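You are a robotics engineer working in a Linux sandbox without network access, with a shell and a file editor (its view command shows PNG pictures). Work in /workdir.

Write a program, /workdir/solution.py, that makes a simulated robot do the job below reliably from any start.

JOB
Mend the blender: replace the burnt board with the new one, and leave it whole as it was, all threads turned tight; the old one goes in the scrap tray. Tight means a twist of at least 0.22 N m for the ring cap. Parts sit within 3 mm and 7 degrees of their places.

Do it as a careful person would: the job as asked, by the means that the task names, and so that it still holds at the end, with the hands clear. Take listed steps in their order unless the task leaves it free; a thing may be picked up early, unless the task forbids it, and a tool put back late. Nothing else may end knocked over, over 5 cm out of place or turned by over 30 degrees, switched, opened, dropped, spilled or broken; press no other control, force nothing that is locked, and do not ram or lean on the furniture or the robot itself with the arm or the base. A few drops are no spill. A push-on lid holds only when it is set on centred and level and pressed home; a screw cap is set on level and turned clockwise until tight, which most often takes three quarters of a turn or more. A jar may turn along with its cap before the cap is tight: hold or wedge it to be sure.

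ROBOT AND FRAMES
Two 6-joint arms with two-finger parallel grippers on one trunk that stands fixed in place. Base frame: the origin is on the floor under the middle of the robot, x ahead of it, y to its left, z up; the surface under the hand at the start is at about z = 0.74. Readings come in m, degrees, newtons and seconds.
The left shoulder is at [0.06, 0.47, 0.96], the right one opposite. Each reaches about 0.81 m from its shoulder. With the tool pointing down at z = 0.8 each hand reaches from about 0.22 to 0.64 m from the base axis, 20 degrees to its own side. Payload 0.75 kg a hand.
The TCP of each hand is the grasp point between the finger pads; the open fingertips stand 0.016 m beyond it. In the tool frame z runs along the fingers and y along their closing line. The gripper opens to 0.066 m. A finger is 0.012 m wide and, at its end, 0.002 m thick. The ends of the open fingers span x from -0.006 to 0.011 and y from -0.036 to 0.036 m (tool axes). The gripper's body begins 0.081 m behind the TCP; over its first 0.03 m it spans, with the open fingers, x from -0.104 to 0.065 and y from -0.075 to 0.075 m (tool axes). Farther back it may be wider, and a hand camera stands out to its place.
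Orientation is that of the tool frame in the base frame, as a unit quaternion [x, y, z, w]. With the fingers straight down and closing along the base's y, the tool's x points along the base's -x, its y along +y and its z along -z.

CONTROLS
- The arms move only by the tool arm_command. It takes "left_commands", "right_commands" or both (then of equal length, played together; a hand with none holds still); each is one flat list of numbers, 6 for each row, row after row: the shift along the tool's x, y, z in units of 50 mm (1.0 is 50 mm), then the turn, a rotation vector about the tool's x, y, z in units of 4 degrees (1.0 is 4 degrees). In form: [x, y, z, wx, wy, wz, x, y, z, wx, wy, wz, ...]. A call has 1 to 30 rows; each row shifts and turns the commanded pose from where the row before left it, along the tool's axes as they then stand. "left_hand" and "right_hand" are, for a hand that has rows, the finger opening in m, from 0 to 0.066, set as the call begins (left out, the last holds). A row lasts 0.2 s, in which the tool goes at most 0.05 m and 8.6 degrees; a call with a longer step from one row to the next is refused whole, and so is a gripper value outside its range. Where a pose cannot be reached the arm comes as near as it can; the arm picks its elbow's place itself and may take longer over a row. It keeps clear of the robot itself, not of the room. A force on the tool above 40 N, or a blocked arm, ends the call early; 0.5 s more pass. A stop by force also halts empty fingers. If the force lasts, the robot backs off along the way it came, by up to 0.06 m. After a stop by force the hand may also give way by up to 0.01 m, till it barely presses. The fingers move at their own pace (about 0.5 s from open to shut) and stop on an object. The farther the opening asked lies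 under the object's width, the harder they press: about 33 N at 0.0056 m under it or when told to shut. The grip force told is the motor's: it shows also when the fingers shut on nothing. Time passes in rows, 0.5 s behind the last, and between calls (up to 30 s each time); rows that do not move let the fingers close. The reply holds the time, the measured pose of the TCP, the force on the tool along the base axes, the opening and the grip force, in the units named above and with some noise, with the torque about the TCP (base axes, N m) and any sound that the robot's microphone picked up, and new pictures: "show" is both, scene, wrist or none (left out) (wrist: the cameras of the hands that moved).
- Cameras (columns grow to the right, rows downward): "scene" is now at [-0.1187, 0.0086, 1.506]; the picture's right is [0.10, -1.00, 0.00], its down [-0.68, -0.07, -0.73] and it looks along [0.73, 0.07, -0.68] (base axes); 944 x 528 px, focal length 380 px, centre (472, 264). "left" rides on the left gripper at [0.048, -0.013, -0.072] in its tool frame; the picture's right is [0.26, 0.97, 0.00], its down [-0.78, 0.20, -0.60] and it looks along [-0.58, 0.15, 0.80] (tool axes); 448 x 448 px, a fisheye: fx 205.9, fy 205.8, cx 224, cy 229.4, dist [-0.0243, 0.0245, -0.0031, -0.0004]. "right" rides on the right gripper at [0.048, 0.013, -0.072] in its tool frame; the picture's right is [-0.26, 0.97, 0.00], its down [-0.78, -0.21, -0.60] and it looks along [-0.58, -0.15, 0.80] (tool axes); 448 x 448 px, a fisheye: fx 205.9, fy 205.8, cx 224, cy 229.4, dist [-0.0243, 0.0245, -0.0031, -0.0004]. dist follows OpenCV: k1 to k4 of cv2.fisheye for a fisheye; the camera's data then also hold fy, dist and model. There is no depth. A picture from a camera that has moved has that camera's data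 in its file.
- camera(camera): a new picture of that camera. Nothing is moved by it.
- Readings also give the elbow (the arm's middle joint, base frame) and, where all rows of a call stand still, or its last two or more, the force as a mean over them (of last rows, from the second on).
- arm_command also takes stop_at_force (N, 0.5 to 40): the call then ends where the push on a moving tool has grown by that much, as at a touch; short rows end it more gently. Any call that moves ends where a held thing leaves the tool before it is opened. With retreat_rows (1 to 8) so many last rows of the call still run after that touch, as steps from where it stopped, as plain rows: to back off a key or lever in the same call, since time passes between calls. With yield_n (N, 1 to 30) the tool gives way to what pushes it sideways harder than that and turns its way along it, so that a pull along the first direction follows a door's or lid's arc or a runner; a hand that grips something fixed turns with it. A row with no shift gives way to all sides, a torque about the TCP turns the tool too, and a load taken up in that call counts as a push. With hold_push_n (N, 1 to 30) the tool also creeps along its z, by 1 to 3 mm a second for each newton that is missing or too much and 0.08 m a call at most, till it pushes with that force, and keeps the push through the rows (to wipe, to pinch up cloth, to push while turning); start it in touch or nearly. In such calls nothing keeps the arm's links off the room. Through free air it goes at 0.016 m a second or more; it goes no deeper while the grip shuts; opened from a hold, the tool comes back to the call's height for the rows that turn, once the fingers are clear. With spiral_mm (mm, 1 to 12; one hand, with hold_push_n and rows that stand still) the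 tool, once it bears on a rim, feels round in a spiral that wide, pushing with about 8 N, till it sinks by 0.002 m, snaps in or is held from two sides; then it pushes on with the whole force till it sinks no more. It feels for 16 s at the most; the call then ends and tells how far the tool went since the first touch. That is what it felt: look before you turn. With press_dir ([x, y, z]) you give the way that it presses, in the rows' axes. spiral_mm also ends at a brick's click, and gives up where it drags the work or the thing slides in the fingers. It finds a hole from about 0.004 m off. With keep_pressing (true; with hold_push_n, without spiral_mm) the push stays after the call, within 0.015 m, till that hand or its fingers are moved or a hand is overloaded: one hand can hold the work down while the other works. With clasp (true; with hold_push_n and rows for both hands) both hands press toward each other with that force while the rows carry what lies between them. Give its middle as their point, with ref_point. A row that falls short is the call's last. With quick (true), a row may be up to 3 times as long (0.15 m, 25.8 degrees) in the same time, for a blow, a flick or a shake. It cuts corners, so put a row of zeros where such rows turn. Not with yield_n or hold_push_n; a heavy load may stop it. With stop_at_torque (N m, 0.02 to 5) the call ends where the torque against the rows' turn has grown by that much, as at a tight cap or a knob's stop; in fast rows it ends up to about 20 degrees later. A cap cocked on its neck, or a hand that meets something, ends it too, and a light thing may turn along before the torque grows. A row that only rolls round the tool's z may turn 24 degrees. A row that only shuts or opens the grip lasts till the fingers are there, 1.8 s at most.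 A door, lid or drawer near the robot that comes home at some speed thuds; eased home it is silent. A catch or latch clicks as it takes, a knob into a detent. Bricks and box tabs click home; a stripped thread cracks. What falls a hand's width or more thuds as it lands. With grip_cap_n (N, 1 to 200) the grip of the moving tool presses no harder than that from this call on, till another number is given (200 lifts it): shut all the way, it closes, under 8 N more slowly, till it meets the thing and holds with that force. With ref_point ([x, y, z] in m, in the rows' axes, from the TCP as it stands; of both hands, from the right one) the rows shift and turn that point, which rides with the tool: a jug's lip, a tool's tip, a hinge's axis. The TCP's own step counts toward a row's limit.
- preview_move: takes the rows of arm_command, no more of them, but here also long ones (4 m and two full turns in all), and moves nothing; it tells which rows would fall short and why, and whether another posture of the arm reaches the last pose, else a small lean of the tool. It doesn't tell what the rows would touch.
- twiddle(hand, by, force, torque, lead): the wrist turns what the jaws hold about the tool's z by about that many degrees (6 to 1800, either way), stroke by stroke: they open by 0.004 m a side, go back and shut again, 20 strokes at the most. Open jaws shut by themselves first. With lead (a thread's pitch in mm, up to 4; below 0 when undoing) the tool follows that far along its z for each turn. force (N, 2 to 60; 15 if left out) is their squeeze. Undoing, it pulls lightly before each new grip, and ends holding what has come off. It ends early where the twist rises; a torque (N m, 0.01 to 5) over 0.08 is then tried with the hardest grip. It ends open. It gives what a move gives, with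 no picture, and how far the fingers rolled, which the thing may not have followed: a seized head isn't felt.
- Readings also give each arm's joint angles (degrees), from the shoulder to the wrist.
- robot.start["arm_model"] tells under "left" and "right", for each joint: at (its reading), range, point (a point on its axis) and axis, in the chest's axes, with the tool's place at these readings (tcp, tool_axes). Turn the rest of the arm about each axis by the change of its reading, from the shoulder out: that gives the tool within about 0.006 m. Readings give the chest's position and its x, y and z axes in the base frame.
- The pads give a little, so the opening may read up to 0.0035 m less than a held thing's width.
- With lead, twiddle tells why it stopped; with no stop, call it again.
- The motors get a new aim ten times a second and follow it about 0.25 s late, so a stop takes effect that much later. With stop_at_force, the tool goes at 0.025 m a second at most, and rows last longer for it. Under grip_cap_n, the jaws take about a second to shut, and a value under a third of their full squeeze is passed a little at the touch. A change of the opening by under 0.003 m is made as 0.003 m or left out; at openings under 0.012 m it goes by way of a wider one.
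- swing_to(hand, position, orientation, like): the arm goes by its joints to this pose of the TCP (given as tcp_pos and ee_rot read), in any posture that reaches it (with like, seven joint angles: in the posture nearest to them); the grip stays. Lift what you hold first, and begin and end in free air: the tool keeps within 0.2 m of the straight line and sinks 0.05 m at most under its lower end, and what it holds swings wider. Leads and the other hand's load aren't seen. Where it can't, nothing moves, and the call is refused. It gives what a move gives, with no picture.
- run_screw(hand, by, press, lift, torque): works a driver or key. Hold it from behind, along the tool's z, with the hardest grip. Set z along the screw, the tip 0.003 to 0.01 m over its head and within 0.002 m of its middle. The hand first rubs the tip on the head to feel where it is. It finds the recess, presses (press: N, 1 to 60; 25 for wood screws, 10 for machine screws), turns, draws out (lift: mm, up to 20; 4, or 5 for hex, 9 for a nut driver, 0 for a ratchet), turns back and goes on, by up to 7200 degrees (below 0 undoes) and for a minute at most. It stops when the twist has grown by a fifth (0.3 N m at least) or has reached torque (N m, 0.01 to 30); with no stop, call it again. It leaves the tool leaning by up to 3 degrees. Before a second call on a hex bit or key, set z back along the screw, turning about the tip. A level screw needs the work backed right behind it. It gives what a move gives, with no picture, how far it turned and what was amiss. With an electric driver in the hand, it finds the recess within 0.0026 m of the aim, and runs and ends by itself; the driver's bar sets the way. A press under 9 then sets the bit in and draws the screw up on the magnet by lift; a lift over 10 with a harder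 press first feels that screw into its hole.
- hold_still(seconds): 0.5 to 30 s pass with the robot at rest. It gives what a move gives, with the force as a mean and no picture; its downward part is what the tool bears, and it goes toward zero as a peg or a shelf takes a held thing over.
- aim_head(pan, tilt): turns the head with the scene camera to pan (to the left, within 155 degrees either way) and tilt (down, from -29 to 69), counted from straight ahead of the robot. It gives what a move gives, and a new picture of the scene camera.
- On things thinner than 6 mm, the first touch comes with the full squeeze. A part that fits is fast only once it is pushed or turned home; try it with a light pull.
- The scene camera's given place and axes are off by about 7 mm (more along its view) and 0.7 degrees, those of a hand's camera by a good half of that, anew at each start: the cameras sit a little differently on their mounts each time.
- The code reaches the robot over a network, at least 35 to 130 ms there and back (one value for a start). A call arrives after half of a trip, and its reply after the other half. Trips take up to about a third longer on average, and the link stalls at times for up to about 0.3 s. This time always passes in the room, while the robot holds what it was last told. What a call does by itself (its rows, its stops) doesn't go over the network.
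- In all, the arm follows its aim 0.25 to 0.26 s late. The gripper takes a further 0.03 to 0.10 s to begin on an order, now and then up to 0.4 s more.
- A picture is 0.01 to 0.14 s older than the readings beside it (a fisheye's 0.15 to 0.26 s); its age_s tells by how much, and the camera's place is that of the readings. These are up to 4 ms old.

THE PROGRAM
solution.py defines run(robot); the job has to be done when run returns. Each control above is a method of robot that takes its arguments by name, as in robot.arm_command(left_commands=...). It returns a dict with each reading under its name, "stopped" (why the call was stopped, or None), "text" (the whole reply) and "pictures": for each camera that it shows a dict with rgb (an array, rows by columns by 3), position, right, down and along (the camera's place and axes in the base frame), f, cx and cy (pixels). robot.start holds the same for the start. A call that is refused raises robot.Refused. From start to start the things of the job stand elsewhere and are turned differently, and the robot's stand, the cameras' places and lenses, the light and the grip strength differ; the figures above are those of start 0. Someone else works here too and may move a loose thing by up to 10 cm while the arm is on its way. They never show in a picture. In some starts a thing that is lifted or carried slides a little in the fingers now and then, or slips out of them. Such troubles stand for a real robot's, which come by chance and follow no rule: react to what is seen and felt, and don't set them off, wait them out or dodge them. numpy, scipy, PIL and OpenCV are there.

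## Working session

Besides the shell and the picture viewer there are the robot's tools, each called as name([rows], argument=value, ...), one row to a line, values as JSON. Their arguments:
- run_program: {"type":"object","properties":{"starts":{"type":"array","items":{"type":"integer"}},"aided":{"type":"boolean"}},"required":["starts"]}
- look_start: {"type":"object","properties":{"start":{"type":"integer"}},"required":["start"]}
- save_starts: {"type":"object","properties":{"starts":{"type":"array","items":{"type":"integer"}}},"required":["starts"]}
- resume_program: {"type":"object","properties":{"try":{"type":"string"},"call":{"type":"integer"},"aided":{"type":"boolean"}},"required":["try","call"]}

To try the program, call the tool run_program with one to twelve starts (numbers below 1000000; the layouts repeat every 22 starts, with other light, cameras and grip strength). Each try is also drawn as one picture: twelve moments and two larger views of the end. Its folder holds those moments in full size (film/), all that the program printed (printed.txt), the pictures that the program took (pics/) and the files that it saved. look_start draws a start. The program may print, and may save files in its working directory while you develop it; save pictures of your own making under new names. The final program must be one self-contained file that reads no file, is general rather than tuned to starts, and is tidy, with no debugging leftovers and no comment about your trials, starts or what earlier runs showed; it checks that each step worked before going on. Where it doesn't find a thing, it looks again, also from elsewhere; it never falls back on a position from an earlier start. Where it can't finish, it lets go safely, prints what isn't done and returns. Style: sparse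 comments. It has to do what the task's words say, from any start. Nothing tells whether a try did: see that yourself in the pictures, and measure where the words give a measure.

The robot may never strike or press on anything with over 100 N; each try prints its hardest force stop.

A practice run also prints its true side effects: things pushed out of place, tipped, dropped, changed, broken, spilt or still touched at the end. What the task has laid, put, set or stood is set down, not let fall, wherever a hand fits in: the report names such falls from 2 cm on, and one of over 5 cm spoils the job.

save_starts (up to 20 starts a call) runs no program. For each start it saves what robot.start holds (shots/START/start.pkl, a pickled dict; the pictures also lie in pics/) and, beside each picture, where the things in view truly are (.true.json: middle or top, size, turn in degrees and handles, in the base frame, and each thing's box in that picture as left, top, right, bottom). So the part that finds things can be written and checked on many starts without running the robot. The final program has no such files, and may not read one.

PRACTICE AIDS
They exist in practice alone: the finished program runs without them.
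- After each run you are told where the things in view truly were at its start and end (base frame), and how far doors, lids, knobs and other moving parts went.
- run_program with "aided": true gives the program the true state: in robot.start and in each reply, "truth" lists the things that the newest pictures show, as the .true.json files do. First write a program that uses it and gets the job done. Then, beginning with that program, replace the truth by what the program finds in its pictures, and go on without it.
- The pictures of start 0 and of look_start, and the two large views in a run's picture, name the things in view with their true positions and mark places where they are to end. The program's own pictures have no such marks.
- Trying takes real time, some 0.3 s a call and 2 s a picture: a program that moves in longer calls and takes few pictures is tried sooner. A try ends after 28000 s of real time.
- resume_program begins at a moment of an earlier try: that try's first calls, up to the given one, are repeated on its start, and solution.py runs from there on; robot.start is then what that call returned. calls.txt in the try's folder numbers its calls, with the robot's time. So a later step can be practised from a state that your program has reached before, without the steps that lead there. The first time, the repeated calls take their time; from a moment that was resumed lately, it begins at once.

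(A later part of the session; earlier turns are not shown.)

```bash
cd /workdir && cat src/10_geom.py src/20_arm.py
```

```text
"""Mends the blender: opens it, swaps the burnt board for the new one and closes it again.

Poses are pairs (position, axes) in the base frame, in metres; angles are degrees unless they are joint angles.
"""
from itertools import combinations, product, takewhile

import cv2
import numpy as np
from scipy.optimize import least_squares
from scipy.spatial import ConvexHull, KDTree
from scipy.spatial.transform import Rotation

EX, EY, EZ = np.eye(3)
FLAT = np.array([1.0, 1.0, 0.0])
DOWN = np.diag([-1.0, 1.0, -1.0])
TABLE = 0.74


class Trouble(Exception):
    """A step could not be done."""


def turn(vector):
    return Rotation.from_rotvec(vector).as_matrix()


def about(axis, degrees):
    return turn(np.asarray(axis) * np.radians(degrees))


def rotvec(R):
    return Rotation.from_matrix(R).as_rotvec()


def norm(v):
    return np.linalg.norm(v, axis=-1)


def unit(v):
    return v / (norm(v)[..., None] + 1e-12)


def bearing(v):
    return np.degrees(np.arctan2(v[1], v[0]))


def heading(degrees):
    return about(EZ, degrees)[:, 0]


def wrap(degrees, period=360):
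    return (degrees + period / 2) % period - period / 2


def at_height(p, z):
    return np.array([p[0], p[1], z])


def leaning(azimuth, lean, roll=0):
    """Tool axes with the fingers leaning from straight down toward the azimuth."""
    return about(EZ, azimuth) @ about(EY, -lean) @ DOWN @ about(EZ, roll)


def between(start, end, step, angle):
    """Poses on the straight way from one pose to another."""
    spin = rotvec(end[1] @ start[1].T)
    n = int(np.ceil(max(norm(end[0] - start[0]) / step, np.degrees(norm(spin)) / angle, 1)))
    return [(start[0] + (end[0] - start[0]) * t, turn(spin * t) @ start[1]) for t in np.arange(1, n + 1) / n]


def lattice(*axes):
    return np.array(list(product(*axes)), float)


def outside(planes, points):
    """How far the points lie outside a convex solid, at the least."""
    return (points @ planes[:, :3].T + planes[:, 3]).max(1)


# Arm kinematics: joint places in the upright zero posture, from the shoulder.
SHOULDER = {"left": np.array([0.06, 0.47, 0.96]), "right": np.array([0.06, -0.47, 0.96])}
HANDED = {"left": -1.0, "right": 1.0}
ELBOW, FOREARM, HAND = np.array([0.0596, 0, 0.3]), 0.3, 0.1997
LINKS = np.array([[0, 0, 0], ELBOW, [0, 0, 0], [0, 0, FOREARM], [0, 0, 0], [0, 0, HAND]])
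LIMITS = np.radians([[-172, -101, 14, -172, -102, -172], [172, 69, 175, 172, 123, 172]])
EASY = np.radians([0, 0, 90, 0, 60, 0])
# Reading minus command while a joint moves in its positive and in its negative sense.
LAG = np.radians([[-0.1, 0.25, 0.05, -0.1, -0.1, -0.1], [0.1, 2.3, 0.55, 0.1, 0.3, 0.1]])
SLACK = LAG.mean(0) + 0.7 * (LAG - LAG.mean(0))
CUBE = lattice(*[range(-8, 9)] * 3)

# Hand geometry in tool axes; a finger has its pad at y = 0.
FINGER = np.vstack([lattice((-0.002, 0.009), (0, 0.002), [0.0165]), lattice((-0.016, 0.018), (0, 0.02), [-0.025]),
                    lattice((-0.028, 0.023), (0, 0.044), (-0.045, -0.081))])
SOLIDS = [np.vstack([lattice((-0.032, 0.032), (-0.075, 0.075), (-0.081, -0.125)), lattice([0.045], [0], (-0.081, -0.125))]),
          lattice((-0.108, -0.03), (-0.028, 0.028), (-0.081, -0.15)), lattice((0.03, 0.066), (-0.03, 0.03), (-0.062, -0.1)),
          lattice((-0.04, 0.04), (-0.04, 0.04), (-0.125, -0.23))]
FINGER_PLANES, *SOLID_PLANES = [ConvexHull(corners).equations for corners in [FINGER] + SOLIDS]
PAD, OPEN = np.array([0.0036, 0, 0.0115]), 0.066


def fingers(width):
    return [(FINGER + EY * width / 2) * [1, side, 1] for side in (1, -1)]


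def chain(side, q):
    """Tool position, tool axes, joint places and joint axes at the joint angles q."""
    p, R, places, axes = SHOULDER[side], np.eye(3), [], []
    for i, (angle, link) in enumerate(zip(q, LINKS)):
        c, s = np.cos(angle), np.sin(angle)
        places.append(p)
        if i in (0, 3, 5):
            s *= HANDED[side]
            axes.append(R[:, 2] * HANDED[side])
            R = R @ [[c, -s, 0], [s, c, 0], [0, 0, 1]]
        else:
            axes.append(R[:, 1])
            R = R @ [[c, 0, s], [0, 1, 0], [-s, 0, c]]
        p = p + R @ link
    return p, R, np.array(places), np.array(axes)


def inverse(side, p, R):
    """The two sets of joint angles for a tool pose; none if it is out of reach."""
    wrist = p - HAND * R[:, 2] - SHOULDER[side]
    upper, skew = norm(ELBOW), np.arctan2(ELBOW[0], ELBOW[2])
    cosine = (wrist @ wrist - upper**2 - FOREARM**2) / (2 * upper * FOREARM)
    if abs(cosine) > 1:
        return np.zeros((0, 6))
    bend, pan = np.arccos(cosine), np.arctan2(wrist[1], wrist[0])
    rise = np.arctan2(norm(wrist[:2]), wrist[2]) - skew
    rise -= np.arctan2(FOREARM * np.sin(bend), upper + FOREARM * np.cos(bend))
    M = (turn(EZ * pan) @ turn(EY * (rise + bend + skew))).T @ R
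    a, b, c = np.arctan2(M[1, 2], M[0, 2]), np.arccos(np.clip(M[2, 2], -1, 1)), np.arctan2(M[2, 1], -M[2, 0])
    s = HANDED[side]
    return np.array([[s * pan, rise, bend + skew, s * a, b, s * c],
                     [s * pan, rise, bend + skew, s * a + np.pi, -b, s * c + np.pi]])


class Arm:
    """One arm, moved in calibrated coordinates with its joint friction made up for."""

    def __init__(self, robot, readings, side):
        self.robot, self.readings, self.side = robot, readings, side
        self.offset, self.shift = np.zeros(6), np.zeros(3)
        self.band = SLACK.copy()
        self.command = self.joints()
        self.heard = ""
        p, R = self.pose()
        lens = readings["pictures"][side]
        self.eye = (lens["position"] - p) @ R, R.T @ np.array([lens["right"], lens["down"], lens["along"]]).T

    def read(self, name):
        return self.readings[f"{self.side}_{name}"]

    def joints(self):
        q = np.radians(np.delete(self.read("joint angles"), 2))
        p, _, places, axes = chain(self.side, q)
        J = np.cross(axes, p - places)
        return q + J @ np.linalg.solve(J.T @ J + 0.03 * np.eye(3), self.read("tcp_pos") - p)

    def pose(self, q=None):
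        p, R, _, _ = chain(self.side, (self.joints() if q is None else q) + self.offset)
        return p + self.shift, R

    def outward(self, p):
        return bearing(p - self.shift - SHOULDER[self.side])

    def solve(self, p, R, near=EASY):
        options = wrap(inverse(self.side, p - self.shift, R) - self.offset, 2 * np.pi)
        options = options[((options > LIMITS[0]) & (options < LIMITS[1])).all(1)]
        return options[abs(options - near).sum(1).argmin()] if len(options) else None

    def reaches(self, p, R):
        """Whether the pose is in reach with some room to spare at every joint."""
        q = self.solve(p, R)
        return q is not None and (np.minimum(q - LIMITS[0], LIMITS[1] - q) > np.radians([5, 3, 12, 8, 5, 8])).all()

    def clearance(self, q, obstacles, width, load=None):
        """Least distance of hand, load and forearm from the obstacles (points with radii), and of the hand from the table."""
        p, R, places, _ = chain(self.side, q + self.offset)
        local = (obstacles[:, :3] - p - self.shift) @ R
        gaps = [outside(FINGER_PLANES, np.c_[local[:, 0], abs(local[:, 1]) - width / 2, local[:, 2]])]
        gaps += [outside(planes, local) for planes in SOLID_PLANES + ([] if load is None else [load.equations])]
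        along, seen = unit(places[4] - places[2]), obstacles[:, :3] - self.shift - places[2]
        gaps.append(norm(seen - np.clip(seen @ along, 0, FOREARM)[:, None] * along) - 0.04)
        above = p[2] + self.shift[2] + (np.vstack(SOLIDS) @ R[2]).min() - TABLE - 0.008
        return np.min(gaps - obstacles[:, 3], initial=above)

    def bulk(self):
        """Points with radii that cover the hand and forearm."""
        p, R, places, _ = chain(self.side, self.joints() + self.offset)
        hand = np.vstack([lattice((-0.08, -0.03, 0.035), [0], [-0.11]), lattice([0], (-0.045, 0.045), (-0.1, -0.055, -0.01))])
        points = np.vstack([hand @ R.T + p, np.linspace(p - 0.14 * R[:, 2], places[4], 3), np.linspace(*places[[4, 2]], 7)])
        return np.c_[points + self.shift, np.full(len(points), 0.04)]

    def rows(self, a, b):
        """The rows from one joint command to another, each with the command at its end."""
        (p, R), (p1, R1) = chain(self.side, a)[:2], chain(self.side, b)[:2]
        row = np.r_[R.T @ (p1 - p) / 0.05, np.degrees(rotvec(R.T @ R1)) / 4]
        if norm(row[:3]) < 0.8 and norm(row[3:]) < 2.1 and abs(b - a).max() < 0.15:
            return [(row, b)]
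        return self.rows(a, (a + b) / 2) + self.rows((a + b) / 2, b)

    def send(self, commands, still=2, **options):
        """Plays joint commands as rows of tool motion."""
        stops = [self.command, *commands]
        stops += stops[-1:] * still
        rows = [row for a, b in zip(stops, stops[1:]) for row in self.rows(a, b)]
        for i in range(0, len(rows), 30):
            part, ends = zip(*rows[i:i + 30])
            reply = self.robot.arm_command(**{f"{self.side}_commands": np.ravel(part).tolist()}, **options)
            self.readings.update(reply)
            self.heard += "".join(line for line in reply["text"].splitlines() if line.startswith("heard"))
            self.command = self.joints() if reply["stopped"] else ends[-1]
            if reply["stopped"]:
                raise Trouble(f"the {self.side} arm stopped: {reply['stopped']}")

    def plan(self, poses):
        path = [self.joints()]
        for p, R in poses:
            q = self.solve(p, R, path[-1])
            if q is None or abs(q - path[-1]).max() > 1.5:
                raise Trouble(f"the {self.side} arm cannot reach {p.round(3)}")
            path.append(q)
        return path[1:]

    def track(self, path, **options):
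        """Follows joint angles, leading each joint by its friction."""
        at, command, commands = self.joints(), self.command, []
        sense = np.zeros(6)
        for q in path:
            moving = np.sign(q - at) * (abs(q - at) > 6e-4)
            lead = np.where(moving > 0, *LAG)
            if (moving * (moving - sense)).any():
                commands.append(np.where(moving != 0, at - 0.85 * lead - 0.15 * LAG.mean(0), command))
            at, sense = np.where(moving != 0, q, at), np.where(moving != 0, moving, sense)
            command = np.where(moving != 0, q - lead, command)
            commands.append(command)
        self.band = SLACK.copy()
        self.send(commands, **options)

    def line(self, p, R, step=0.02, **options):
        """Goes straight to a pose; returns by how much the tool stays off it."""
        self.track(self.plan(between(self.pose(), (p, R), step, 5)), **options)
        return self.pose()[0] - p

    def error(self, p, R, point):
        at, axes = self.pose()
        return at + axes @ point - p - R @ point

    def nudge(self, p, R, point=PAD):
        """Aims a point of the tool at its place in a near pose by a row without a turn, as those are the most exact."""
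        q = self.joints()
        lag = q - self.command
        self.band += lag - np.clip(lag, *self.band)
        at, axes, places, pivots = chain(self.side, self.command)
        drive = np.linalg.pinv(np.hstack([np.cross(pivots, at - places), pivots]))[:3]
        at, axes, places, pivots = chain(self.side, q + self.offset)
        effect = np.hstack([np.cross(pivots, at + axes @ point - places), 0.02 * pivots])
        wanted, shift = np.r_[-self.error(p, R, point), 0.02 * rotvec(R @ axes.T)], 0
        for step in (0.002, 0.0005, 0.0001):
            shifts = shift + step * CUBE
            lags = lag - shifts @ drive
            misses = (np.clip(lags, *self.band) - lags) @ effect - wanted
            shift = shifts[(norm(misses)**2 + 0.004 * norm(shifts)**2).argmin()]
        self.send([self.command + shift @ drive], still=1)
        moved, lag = self.joints() - q, self.joints() - self.command
        self.band += (moved > 0.0015) * (lag - self.band[0]) + (moved < -0.0015) * (lag - self.band[1])
        return self.error(p, R, point)

    def settle(self, p, R, within=0.0005, point=PAD, step=0.02, tries=8):
        """Goes to a pose through free air and corrects what is left."""
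        if norm(self.error(p, R, point)) > 0.008 or norm(rotvec(R @ self.pose()[1].T)) > 0.03:
            self.line(p + EZ * 0.002, R, step)
        for _ in range(tries):
            if norm(self.error(p, R, point) * [1, 1, 0.6]) > within:
                self.nudge(p, R, point)

    def relax(self, **options):
        """Puts the command where no joint creeps."""
        self.send([self.joints() - LAG.mean(0)], **options)

    def swing(self, q):
        """Goes to the joint angles by the robot's own planning, after which the command is known exactly."""
        p, R = chain(self.side, q)[:2]
        like = np.insert(np.degrees(q), 2, 0).tolist()
        self.readings.update(self.robot.swing_to(
            hand=self.side, position=p.tolist(), orientation=Rotation.from_matrix(R).as_quat().tolist(), like=like))
        self.command = q

    def ascent(self, q):
        """Postures that take the hand straight up as far as it goes, and from there back over the shoulder."""
        while True:
            yield q
            p, R = self.pose(q)
            wrist = p - self.shift - HAND * R[:, 2] - SHOULDER[self.side]
            spare = np.sqrt(max(0.603**2 - (wrist[2] + 0.03)**2, 0)) - norm(wrist[:2])
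            higher = self.solve(p + EZ * 0.03 + unit(wrist * FLAT) * min(spare, 0), R, q)
            if higher is None or abs(higher - q).max() > 0.6 or p[2] > 1.05:
                break
            q = higher
        yield from np.linspace(q, np.r_[q[0], np.radians([-20, 95]), q[3:]], 9)[1:]

    def route(self, goal, obstacles, load):
        """Joint angles that lead to the goal clear of the obstacles, as low as may be."""
        start, width = self.joints(), self.read("grip_width")
        tips = np.vstack(fingers(width) + ([] if load is None else [load.points]))

        def room(q):
            p, R = self.pose(q)
            return min(self.clearance(q, obstacles, width, load), p[2] + (tips @ R[2]).min() - TABLE)

        def clear(q):
            return room(q) >= min(0.025, *[gap - 0.003 + 0.15 * norm(self.pose(q)[0] - p) for gap, p in ends])

        def crossing(a, b):
            """The wrist passes its stretched posture by the pitch joint alone."""
            near = min(a, b, key=lambda q: abs(q[4]))
            return [a] + [np.r_[near[:4], 0.2 * np.sign(q[4]), near[5]] for q in (a, b) if a[4] * b[4] < 0] + [b]

        ends = [(room(q), self.pose(q)[0]) for q in (start, goal)]
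        up, down = [list(takewhile(lambda q: room(q) > min(gap - 0.004, 0.008), self.ascent(q)))
                    for q, (gap, _) in zip((start, goal), ends)]
        for i, j in sorted(product(range(len(up)), range(len(down))), key=lambda pair: sum(pair) + 0.1 * max(pair)):
            stops = crossing(up[i], down[j])
            steps = np.vstack([np.linspace(a, b, int(abs(b - a).max() / 0.04) + 2) for a, b in zip(stops, stops[1:])])
            if all(clear(q) for k in range(8) for q in steps[k::8]):
                return up[1:i] + stops + down[:j][::-1]
        raise Trouble(f"the {self.side} arm finds no way to {ends[1][1].round(3)}")

    def travel(self, p, R, obstacles, load=None):
        goal = self.solve(p, R)
        if goal is None:
            raise Trouble(f"the {self.side} arm cannot reach {p.round(3)}")
        self.send([q - LAG.mean(0) for q in self.route(goal, obstacles, load)])
        if abs(self.joints() - goal).max() > 0.2:
            self.swing(goal - LAG.mean(0))

    def grip(self, width, force=200):
        self.send([], still=3, grip_cap_n=force, **{f"{self.side}_hand": float(width)})
        return self.read("grip_width")

    def look(self):
        self.relax(show="wrist")
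        return Shot(self.readings["pictures"][self.side], self)
```

```bash
cd /workdir && cat src/30_sight.py src/35_things.py src/40_calib.py
```

```text
class Shot:
    """A picture; one from a hand camera follows that arm's calibration."""

    def __init__(self, picture, arm=None):
        self.lens, self.arm = picture, arm
        self.image = picture["rgb"].astype(np.float32)
        self.mask = np.ones(self.image.shape[:2], np.uint8)
        if arm:
            self.q, self.width = arm.joints(), arm.read("grip_width")
            self.cover_hand()

    def cover_hand(self):
        v, u = np.indices(self.mask.shape)
        self.mask = np.uint8((np.hypot(u - self.lens["cx"], v - self.lens["cy"]) < 220) & (v < 400))
        for corners in fingers(self.width):
            corners = np.maximum(corners, [-1, -1, -0.06])
            points = np.vstack([np.linspace(a, b, 6) for a, b in combinations(corners, 2)])
            uv = self.pixels((points - self.arm.eye[0]) @ self.arm.eye[1])
            cv2.fillConvexPoly(self.mask, cv2.convexHull(np.int32(uv.round())), 0)
        self.mask = cv2.erode(self.mask, np.ones((5, 5)))

    def camera(self):
        if not self.arm:
            return np.array(self.lens["position"]), np.array([self.lens[k] for k in ("right", "down", "along")]).T
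        p, R = self.arm.pose(self.q)
        return p + R @ self.arm.eye[0], R @ self.arm.eye[1]

    def bend(self, angle):
        return angle * np.polyval(np.r_[self.lens["dist"][::-1], 1], angle**2) if self.arm else np.tan(angle)

    def pixels(self, local):
        off = np.hypot(local[..., 0], local[..., 1]) + 1e-12
        scale = self.lens["f"] * self.bend(np.minimum(np.arctan2(off, local[..., 2]), 1.5)) / off
        return local[..., :2] * scale[..., None] + [self.lens["cx"], self.lens["cy"]]

    def rays(self, uv):
        flat, angles = (uv - [self.lens["cx"], self.lens["cy"]]) / self.lens["f"], np.linspace(0, 1.4, 500)
        angle = np.interp(norm(flat), self.bend(angles), angles)
        return np.c_[unit(flat) * np.sin(angle)[:, None], np.cos(angle)]

    def project(self, points):
        c, C = self.camera()
        return self.pixels((points - c) @ C)

    def sample(self, uv, image=None):
        return cv2.remap(self.image if image is None else image, np.float32(uv), None, cv2.INTER_LINEAR)

    def shows(self, uv):
        return self.sample(uv.reshape(len(uv), -1, 2), self.mask).reshape(uv.shape[:-1]) > 0


# Colour weights. An outline's rows hold a point, its tangent and the colour that rises toward the tangent's left.
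LIGHT, PALE = np.array([0.33, 0.34, 0.33]), np.array([0.5, -1, 0.5])
BLUE, RED, GOLD = np.array([-0.5, -0.5, 1]), np.array([1, -0.5, -0.5]), np.array([1, -0.4, -0.6])


def edge(a, b, colour, count):
    a, b = np.array(a, float), np.array(b, float)
    points = a + (b - a) * ((np.arange(count) + 0.5) / count)[:, None]
    return np.hstack([points, np.tile(np.r_[unit(b - a), colour], (count, 1))])


def oblong(x, y, z, colour, spacing, centre=(0, 0), corner=0.002):
    sides = []
    for s in (1, -1):
        for a, b in (([x / 2, corner - y / 2], [x / 2, y / 2 - corner]), ([x / 2 - corner, y / 2], [corner - x / 2, y / 2])):
            a, b = np.r_[np.multiply(a, s) + centre, z], np.r_[np.multiply(b, s) + centre, z]
            sides.append(edge(a, b, colour, max(1, round(norm(b - a) / spacing))))
    return np.vstack(sides)


def circle(radius, z, colour, count):
    a = np.linspace(0, 2 * np.pi, count, endpoint=False)
    return np.c_[radius * np.cos(a), radius * np.sin(a), z + 0 * a, -np.sin(a), np.cos(a), 0 * a, np.tile(colour, (count, 1))]


def placed(outline, p, R):
    return np.hstack([outline[:, :3] @ R.T + p, outline[:, 3:6] @ R.T, outline[:, 6:]])


def trace(project, outline):
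    """Where an outline lies in a picture, and the normals there."""
    uv = project(outline[:, :3])
    tangent = unit(project(outline[:, :3] + 1e-4 * outline[:, 3:6]) - uv)
    return uv, tangent[:, ::-1] * [1, -1]


def nearest_edges(shot, uv, normal, colour, reach):
    """The picture's edges of the right colour sense near the given points, and their strengths."""
    steps = np.arange(-reach - 1.5, reach + 1.6, 0.5)
    line = uv[:, None] + steps[:, None] * normal[:, None]
    profile = sum(shot.sample(line + k * normal[:, None, ::-1] * [1, -1]) for k in (-1, 0, 1)) / 3
    profile = np.einsum("ijk,ik->ij", profile, colour)
    slope, steps = profile[:, 3:] - profile[:, :-3], steps[:-3] + 0.75
    before, middle, after = slope[:, :-2], slope[:, 1:-1], slope[:, 2:]
    worth = ((middle > before) & (middle >= after)) * middle.clip(0)**0.5 * np.exp(-(steps[1:-1] / reach)**2)
    best = np.arange(len(uv)), worth.argmax(1)
    a, b, c = before[best], middle[best], after[best]
    offset = steps[1:-1][best[1]] + 0.25 * (a - c) / np.minimum(a - 2 * b + c, -1e-6)
    return uv + offset.clip(-reach - 1, reach + 1)[:, None] * normal, b * (worth.max(1) > 0)


def search(outline, shots, centre, span, yaws=(0,), step=0.002, count=1):
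    """The best places for an upright outline within the span around a point: (score, position, axes)."""
    n, pad = np.int32(np.broadcast_to(span, 2) / step), int(norm(outline[:, :2]).max() / step) + 2
    grid = np.stack(np.meshgrid(*[np.arange(-k - pad, k + pad + 1) * step for k in n], [0], indexing="ij"), -1)[:, :, 0]
    kinds, kind = np.unique(outline[:, [2, 6, 7, 8]].round(4), axis=0, return_inverse=True)
    fields = []
    for height, *colour in kinds:
        total, views = 0, 0.5
        for shot in shots:
            uv = shot.project(grid + centre + EZ * height)
            flat = cv2.GaussianBlur(shot.sample(uv, cv2.blur(shot.image @ np.float32(colour), (2, 2))), (0, 0), 1)
            slope, shown = np.dstack(np.gradient(flat)), shot.shows(uv)[..., None]
            total, views = total + shown * slope / (norm(slope)[..., None] + 3), views + shown
        fields.append(np.float32(total / views))
    scores = np.zeros((len(yaws), *(2 * n + 1)), np.float32)
    for score, yaw in zip(scores, yaws):
        for row, k in zip(placed(outline, 0, about(EZ, yaw)), kind.ravel()):
            i, j = np.int32((row[:2] / step).round()) + pad
            part = fields[k][i:i + score.shape[0], j:j + score.shape[1]]
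            score += part[..., 1] * np.float32(row[3]) - part[..., 0] * np.float32(row[4])
    best, found = scores.max(0) / len(outline), []
    for _ in range(count):
        i, j = np.unravel_index(best.argmax(), best.shape)
        found.append((best[i, j], grid[i + pad, j + pad] + centre, about(EZ, yaws[scores[:, i, j].argmax()])))
        best[max(i - pad, 0):i + pad, max(j - pad, 0):j + pad] = -1
    return found


def refine(outline, shots, p, R, spread, reaches=(5, 3, 2, 2)):
    """Fits an outline's pose, loose by the spread (m and degrees, its own axes); also tells how much of it was seen."""
    spread, x = np.r_[spread[:3], np.radians(spread[3:]), 0.3] + 1e-6, np.zeros(7)

    def pose(x):
        return p + R @ x[:3], R @ turn(x[3:6])

    def misfit(x):
        points = placed(outline, *pose(x))[:, :3]
        gaps = [((shot.project(points[good]) - uv[good]) * normal[good]).sum(1) for shot, uv, normal, good in seen]
        return np.concatenate(gaps) + x[6]

    for reach in reaches:
        seen, shown = [], 0
        for shot in shots:
            uv, normal = trace(shot.project, placed(outline, *pose(x)))
            found, strength = nearest_edges(shot, uv, normal, outline[:, 6:], reach)
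            seen.append((shot, found, normal, shot.shows(uv) & (strength > 4)))
            shown += shot.shows(uv).sum()
        for _ in range(3):
            gaps = misfit(x)
            J = np.array([misfit(x + d) - gaps for d in np.diag(spread * 1e-3)]) * 1e3
            weight = 1 / (1 + (gaps / (0.3 * reach))**2)
            x = x - spread * np.linalg.solve((J * weight) @ J.T + np.eye(7), (J * weight) @ gaps + x / spread)
    return (abs(misfit(x)) < 1).sum() / max(shown, 0.6 * len(outline)), *pose(x)


# Outlines of the things. Boards have x toward the contacts and z out of the bare back; round parts count from their top.
GREEN = np.array([-0.3, 0.8, -0.6])
BOARD_EDGES = oblong(0.052, 0.03, 0, GREEN, 0.004)
BOARD_FAR = np.vstack([BOARD_EDGES, oblong(0.008, 0.025, 0, GOLD, 0.0016, (0.0212, 0), 0.001)])
BOARD = np.vstack([BOARD_EDGES] + [oblong(0.008, 0.003, 0, GOLD, 0.003, (0.0212, y), 0.001)
                                   for y in 0.0044 * np.arange(-2.5, 3)])
BLOCK_FAR = oblong(0.044, 0.07, 0, LIGHT + PALE, 0.005, corner=0.004)
BLOCK = np.vstack([BLOCK_FAR, oblong(0.002, 0.0306, 0, -LIGHT, 0.002, corner=0.0007)])
TRAY = oblong(0.124, 0.165, 0, RED, 0.008, corner=0.005)
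NEST = np.vstack([oblong(0.067, 0.075, 0, BLUE, 0.006, corner=0.004), oblong(0.067, 0.107, -0.0195, PALE + LIGHT / 2, 0.006)])
KNOB = np.vstack([circle(0.0156, 0, -LIGHT, 32), circle(0.0182, 0, PALE + LIGHT / 2, 24)])
RING = np.vstack([circle(0.025, 0, PALE + LIGHT / 3, 48), circle(0.004, 0, -LIGHT, 8)])
SHELL = np.vstack([circle(0.0245, 0, PALE, 40), circle(0.0213, 0, -LIGHT, 32)])
# Heights of the tops of the things where they belong.
BLOCK_TOP, TRAY_TOP, NEST_TOP, SHELL_TOP, RING_TOP, KNOB_TOP = 0.757, 0.775, 0.7655, 0.941, 0.953, 0.967
WHOLE = np.vstack([NEST, placed(KNOB, EZ * (KNOB_TOP - NEST_TOP), np.eye(3)),
                   placed(RING[:48:2], EZ * (RING_TOP - NEST_TOP), np.eye(3))])
SPIGOT_TOP, SLOT_TOP = 0.872, 0.884
SPIGOT = np.vstack([circle(0.028, -0.006, PALE + LIGHT / 2, 40), oblong(0.006, 0.036, 0.006, -LIGHT, 0.003, (-0.0068, 0), 0.001)])
BURNT = oblong(0.052, 0.03, -0.002, PALE - LIGHT, 0.004)
UPRIGHT = np.array([-EZ, EY, EX]).T


def box(x, y, z):
    return lattice(*[np.linspace(a, b, int((b - a) / 0.009) + 2) for a, b in ((-x / 2, x / 2), (-y / 2, y / 2), z)])


def drum(radius, z):
    return np.vstack([circle(radius, h, LIGHT, 14)[:, :3] for h in np.linspace(*z, int((z[1] - z[0]) / 0.012) + 2)])


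def hand(p, R, grasp):
    """The tool pose for a thing's pose and a grasp: the pads' middle and the tool's axes, in the thing's axes."""
    return p + R @ (grasp[0] - grasp[1] @ PAD), R @ grasp[1]


class Thing:
    """A thing's outlines from near and far, its bulk, its height when it lies on the table, and where it is."""

    def __init__(self, name, outline, rough, solid, rest, period=0):
        self.name, self.outline, self.rough, self.solid, self.rest = name, outline, rough, solid, rest
        self.yaws = np.arange(-period / 2, period / 2, 6) if period else [0]
        self.p, self.R, self.arm, self.grasp, self.width, self.seated = None, np.eye(3), None, None, 0, False

    def points(self):
        return np.c_[self.solid @ self.R.T + self.p, np.full(len(self.solid), 0.003)]

    def follow(self):
        """Takes the pose from the hand that holds it."""
        p, R = self.arm.pose()
        self.R = R @ self.grasp[1].T
        self.p = p + R @ PAD - self.R @ self.grasp[0]

    def attach(self, arm):
        p, R = arm.pose()
        self.arm, self.grasp = arm, ((p + R @ PAD - self.p) @ self.R, self.R.T @ R)

    def load(self):
        return ConvexHull((self.solid - self.grasp[0]) @ self.grasp[1] + PAD)
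def finger_outline(width):
    """The edges of the fingertips that a hand camera sees, in tool axes."""
    a, b, dark = np.array([0.0086, width / 2, 0.0163]), np.array([-0.0013, width / 2, 0.0163]), [0.5, -1, 0]
    inner, outer, c = np.array([-0.345, 0.093, -1]), np.array([0.203, 0.436, -1]), a + EY * 0.0016
    one = np.vstack([edge(a - EX * 0.0012, b + EX * 0.0012, dark, 6), edge(b + inner * 0.002, b + inner * 0.03, dark, 9),
                     edge(c + outer * 0.022, c + outer * 0.002, dark, 9)])
    return np.vstack([one, one * [1, -1, 1, -1, 1, -1, 1, 1, 1]])


def find_fingers(arm, shots):
    """Shifts the hand camera to where the fingers appear as they do in the pictures."""
    shifts = lattice(*[np.arange(-0.014, 0.0141, step) for step in (0.001, 0.001, 0.002)])
    score = np.zeros(len(shifts))
    for shot in shots[:8]:
        outline = finger_outline(shot.width)
        _, normal = trace(lambda P: shot.pixels((P - arm.eye[0]) @ arm.eye[1]), outline)
        uv = shot.pixels((outline[:, :3] - arm.eye[0] - shifts[:, None]) @ arm.eye[1])
        dark = cv2.GaussianBlur(shot.image @ np.float32(outline[0, 6:]), (0, 0), 1.2)
        score += np.tanh((shot.sample(uv + 2 * normal, dark) - shot.sample(uv - 2 * normal, dark)) / 20).mean(1)
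    arm.eye = arm.eye[0] + shifts[score.argmax()], arm.eye[1]
    for shot in shots:
        shot.cover_hand()


def matched_rays(shots):
    """Features seen in two pictures: the pictures' numbers and the rays in camera axes."""
    sift, found, pairs, rays = cv2.SIFT_create(contrastThreshold=0.012, nOctaveLayers=4), [], [], []
    for shot in shots:
        keys, marks = sift.detectAndCompute(cv2.cvtColor(shot.lens["rgb"], cv2.COLOR_RGB2GRAY), shot.mask)
        found.append((np.array([key.pt for key in keys]) - 0.25, np.sqrt(marks / marks.sum(1, keepdims=True))))
    for i, j in combinations(range(len(shots)), 2):
        alike = found[i][1] @ found[j][1].T
        other, (second, best) = alike.argmax(1), np.partition(alike, -2, axis=1)[:, -2:].T
        good = (alike.argmax(0)[other] == np.arange(len(other))) & (1 - best < 0.6 * (1 - second))
        good &= norm(found[i][0] - found[j][0][other]) > 6
        if good.sum() >= 6:
            pairs += [(i, j)] * good.sum()
            rays.append(np.stack([shots[i].rays(found[i][0][good]), shots[j].rays(found[j][0][other[good]])], 1))
    if len(pairs) < 200:
        raise Trouble("the hand camera sees too little to calibrate the arm")
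    return np.array(pairs), np.vstack(rays)


def calibrate(arm, shots):
    """Fits joint offsets and camera mount so that the pictures agree; returns points seen in them."""
    find_fingers(arm, shots)
    pairs, rays = matched_rays(shots)
    outlines = [finger_outline(shot.width) for shot in shots]
    eye, spread = arm.eye, np.r_[0.012, 0.012, 0.07, 0.07, 0.07, [0.003] * 3, [0.008] * 3, 0.3, 0.01]

    def crossings():
        """By how many pixels matched rays miss each other, where they meet, and whether that is well defined."""
        c, C = map(np.array, zip(*[shot.camera() for shot in shots]))
        c, w = c[pairs], np.einsum("nkij,nkj->nki", C[pairs], rays)
        across, normal = np.cross((c[:, 1] - c[:, 0])[:, None], w), np.cross(w[:, 0], w[:, 1])
        depth = (across[:, ::-1] * normal[:, None]).sum(2) / norm(normal)[:, None]**2
        return ((across[:, 0] * w[:, 1]).sum(1) / norm(norm(across)) * shots[0].lens["f"],
                (c + w * depth[..., None]).mean(1), (norm(normal) > 0.25) & (depth.min(1) > 0.05) & (depth.max(1) < 0.6))

    def in_hand(points):
        return shots[0].pixels((points - arm.eye[0]) @ arm.eye[1])

    def misfit(x):
        arm.offset[1:], arm.eye, arm.shift[2] = x[:5], (eye[0] + x[5:8], turn(x[8:11]) @ eye[1]), x[12]
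        gaps, cloud, _ = crossings()
        return np.r_[gaps, (cloud[on_table, 2] - TABLE) / 0.003, ((in_hand(points) - seen) * normals).sum(1) + x[11],
                     0.5 * x / spread]

    x, on_table = np.r_[arm.offset[1:], np.zeros(7), arm.shift[2]], []
    for scale, band in ((6, 0), (2, 0.025), (1, 0.008), (0.6, 0.005), (0.5, 0)):
        rows = []
        for shot, outline in zip(shots, outlines):
            uv, normal = trace(in_hand, outline)
            uv, strength = nearest_edges(shot, uv, normal, outline[:, 6:], min(scale + 1.5, 4))
            rows.append(np.hstack([outline[:, :3], uv, normal])[strength > 8])
        points, seen, normals = np.hsplit(np.vstack(rows), [3, 5])
        x = least_squares(misfit, x, loss="cauchy", f_scale=scale, x_scale=spread, max_nfev=25).x
        agree = abs(misfit(x)[:len(pairs)]) < 3 * scale
        pairs, rays = pairs[agree], rays[agree]
        _, cloud, sure = crossings()
        on_table = np.flatnonzero(sure & (abs(cloud[:, 2] - TABLE) < band))
        on_table = on_table[np.unique((cloud[on_table, :2] / 0.025).round(), axis=0, return_index=True)[1]]
    if len(pairs) < 250:
        raise Trouble(f"the {arm.side} arm could not be calibrated")
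    return cloud[sure]
```

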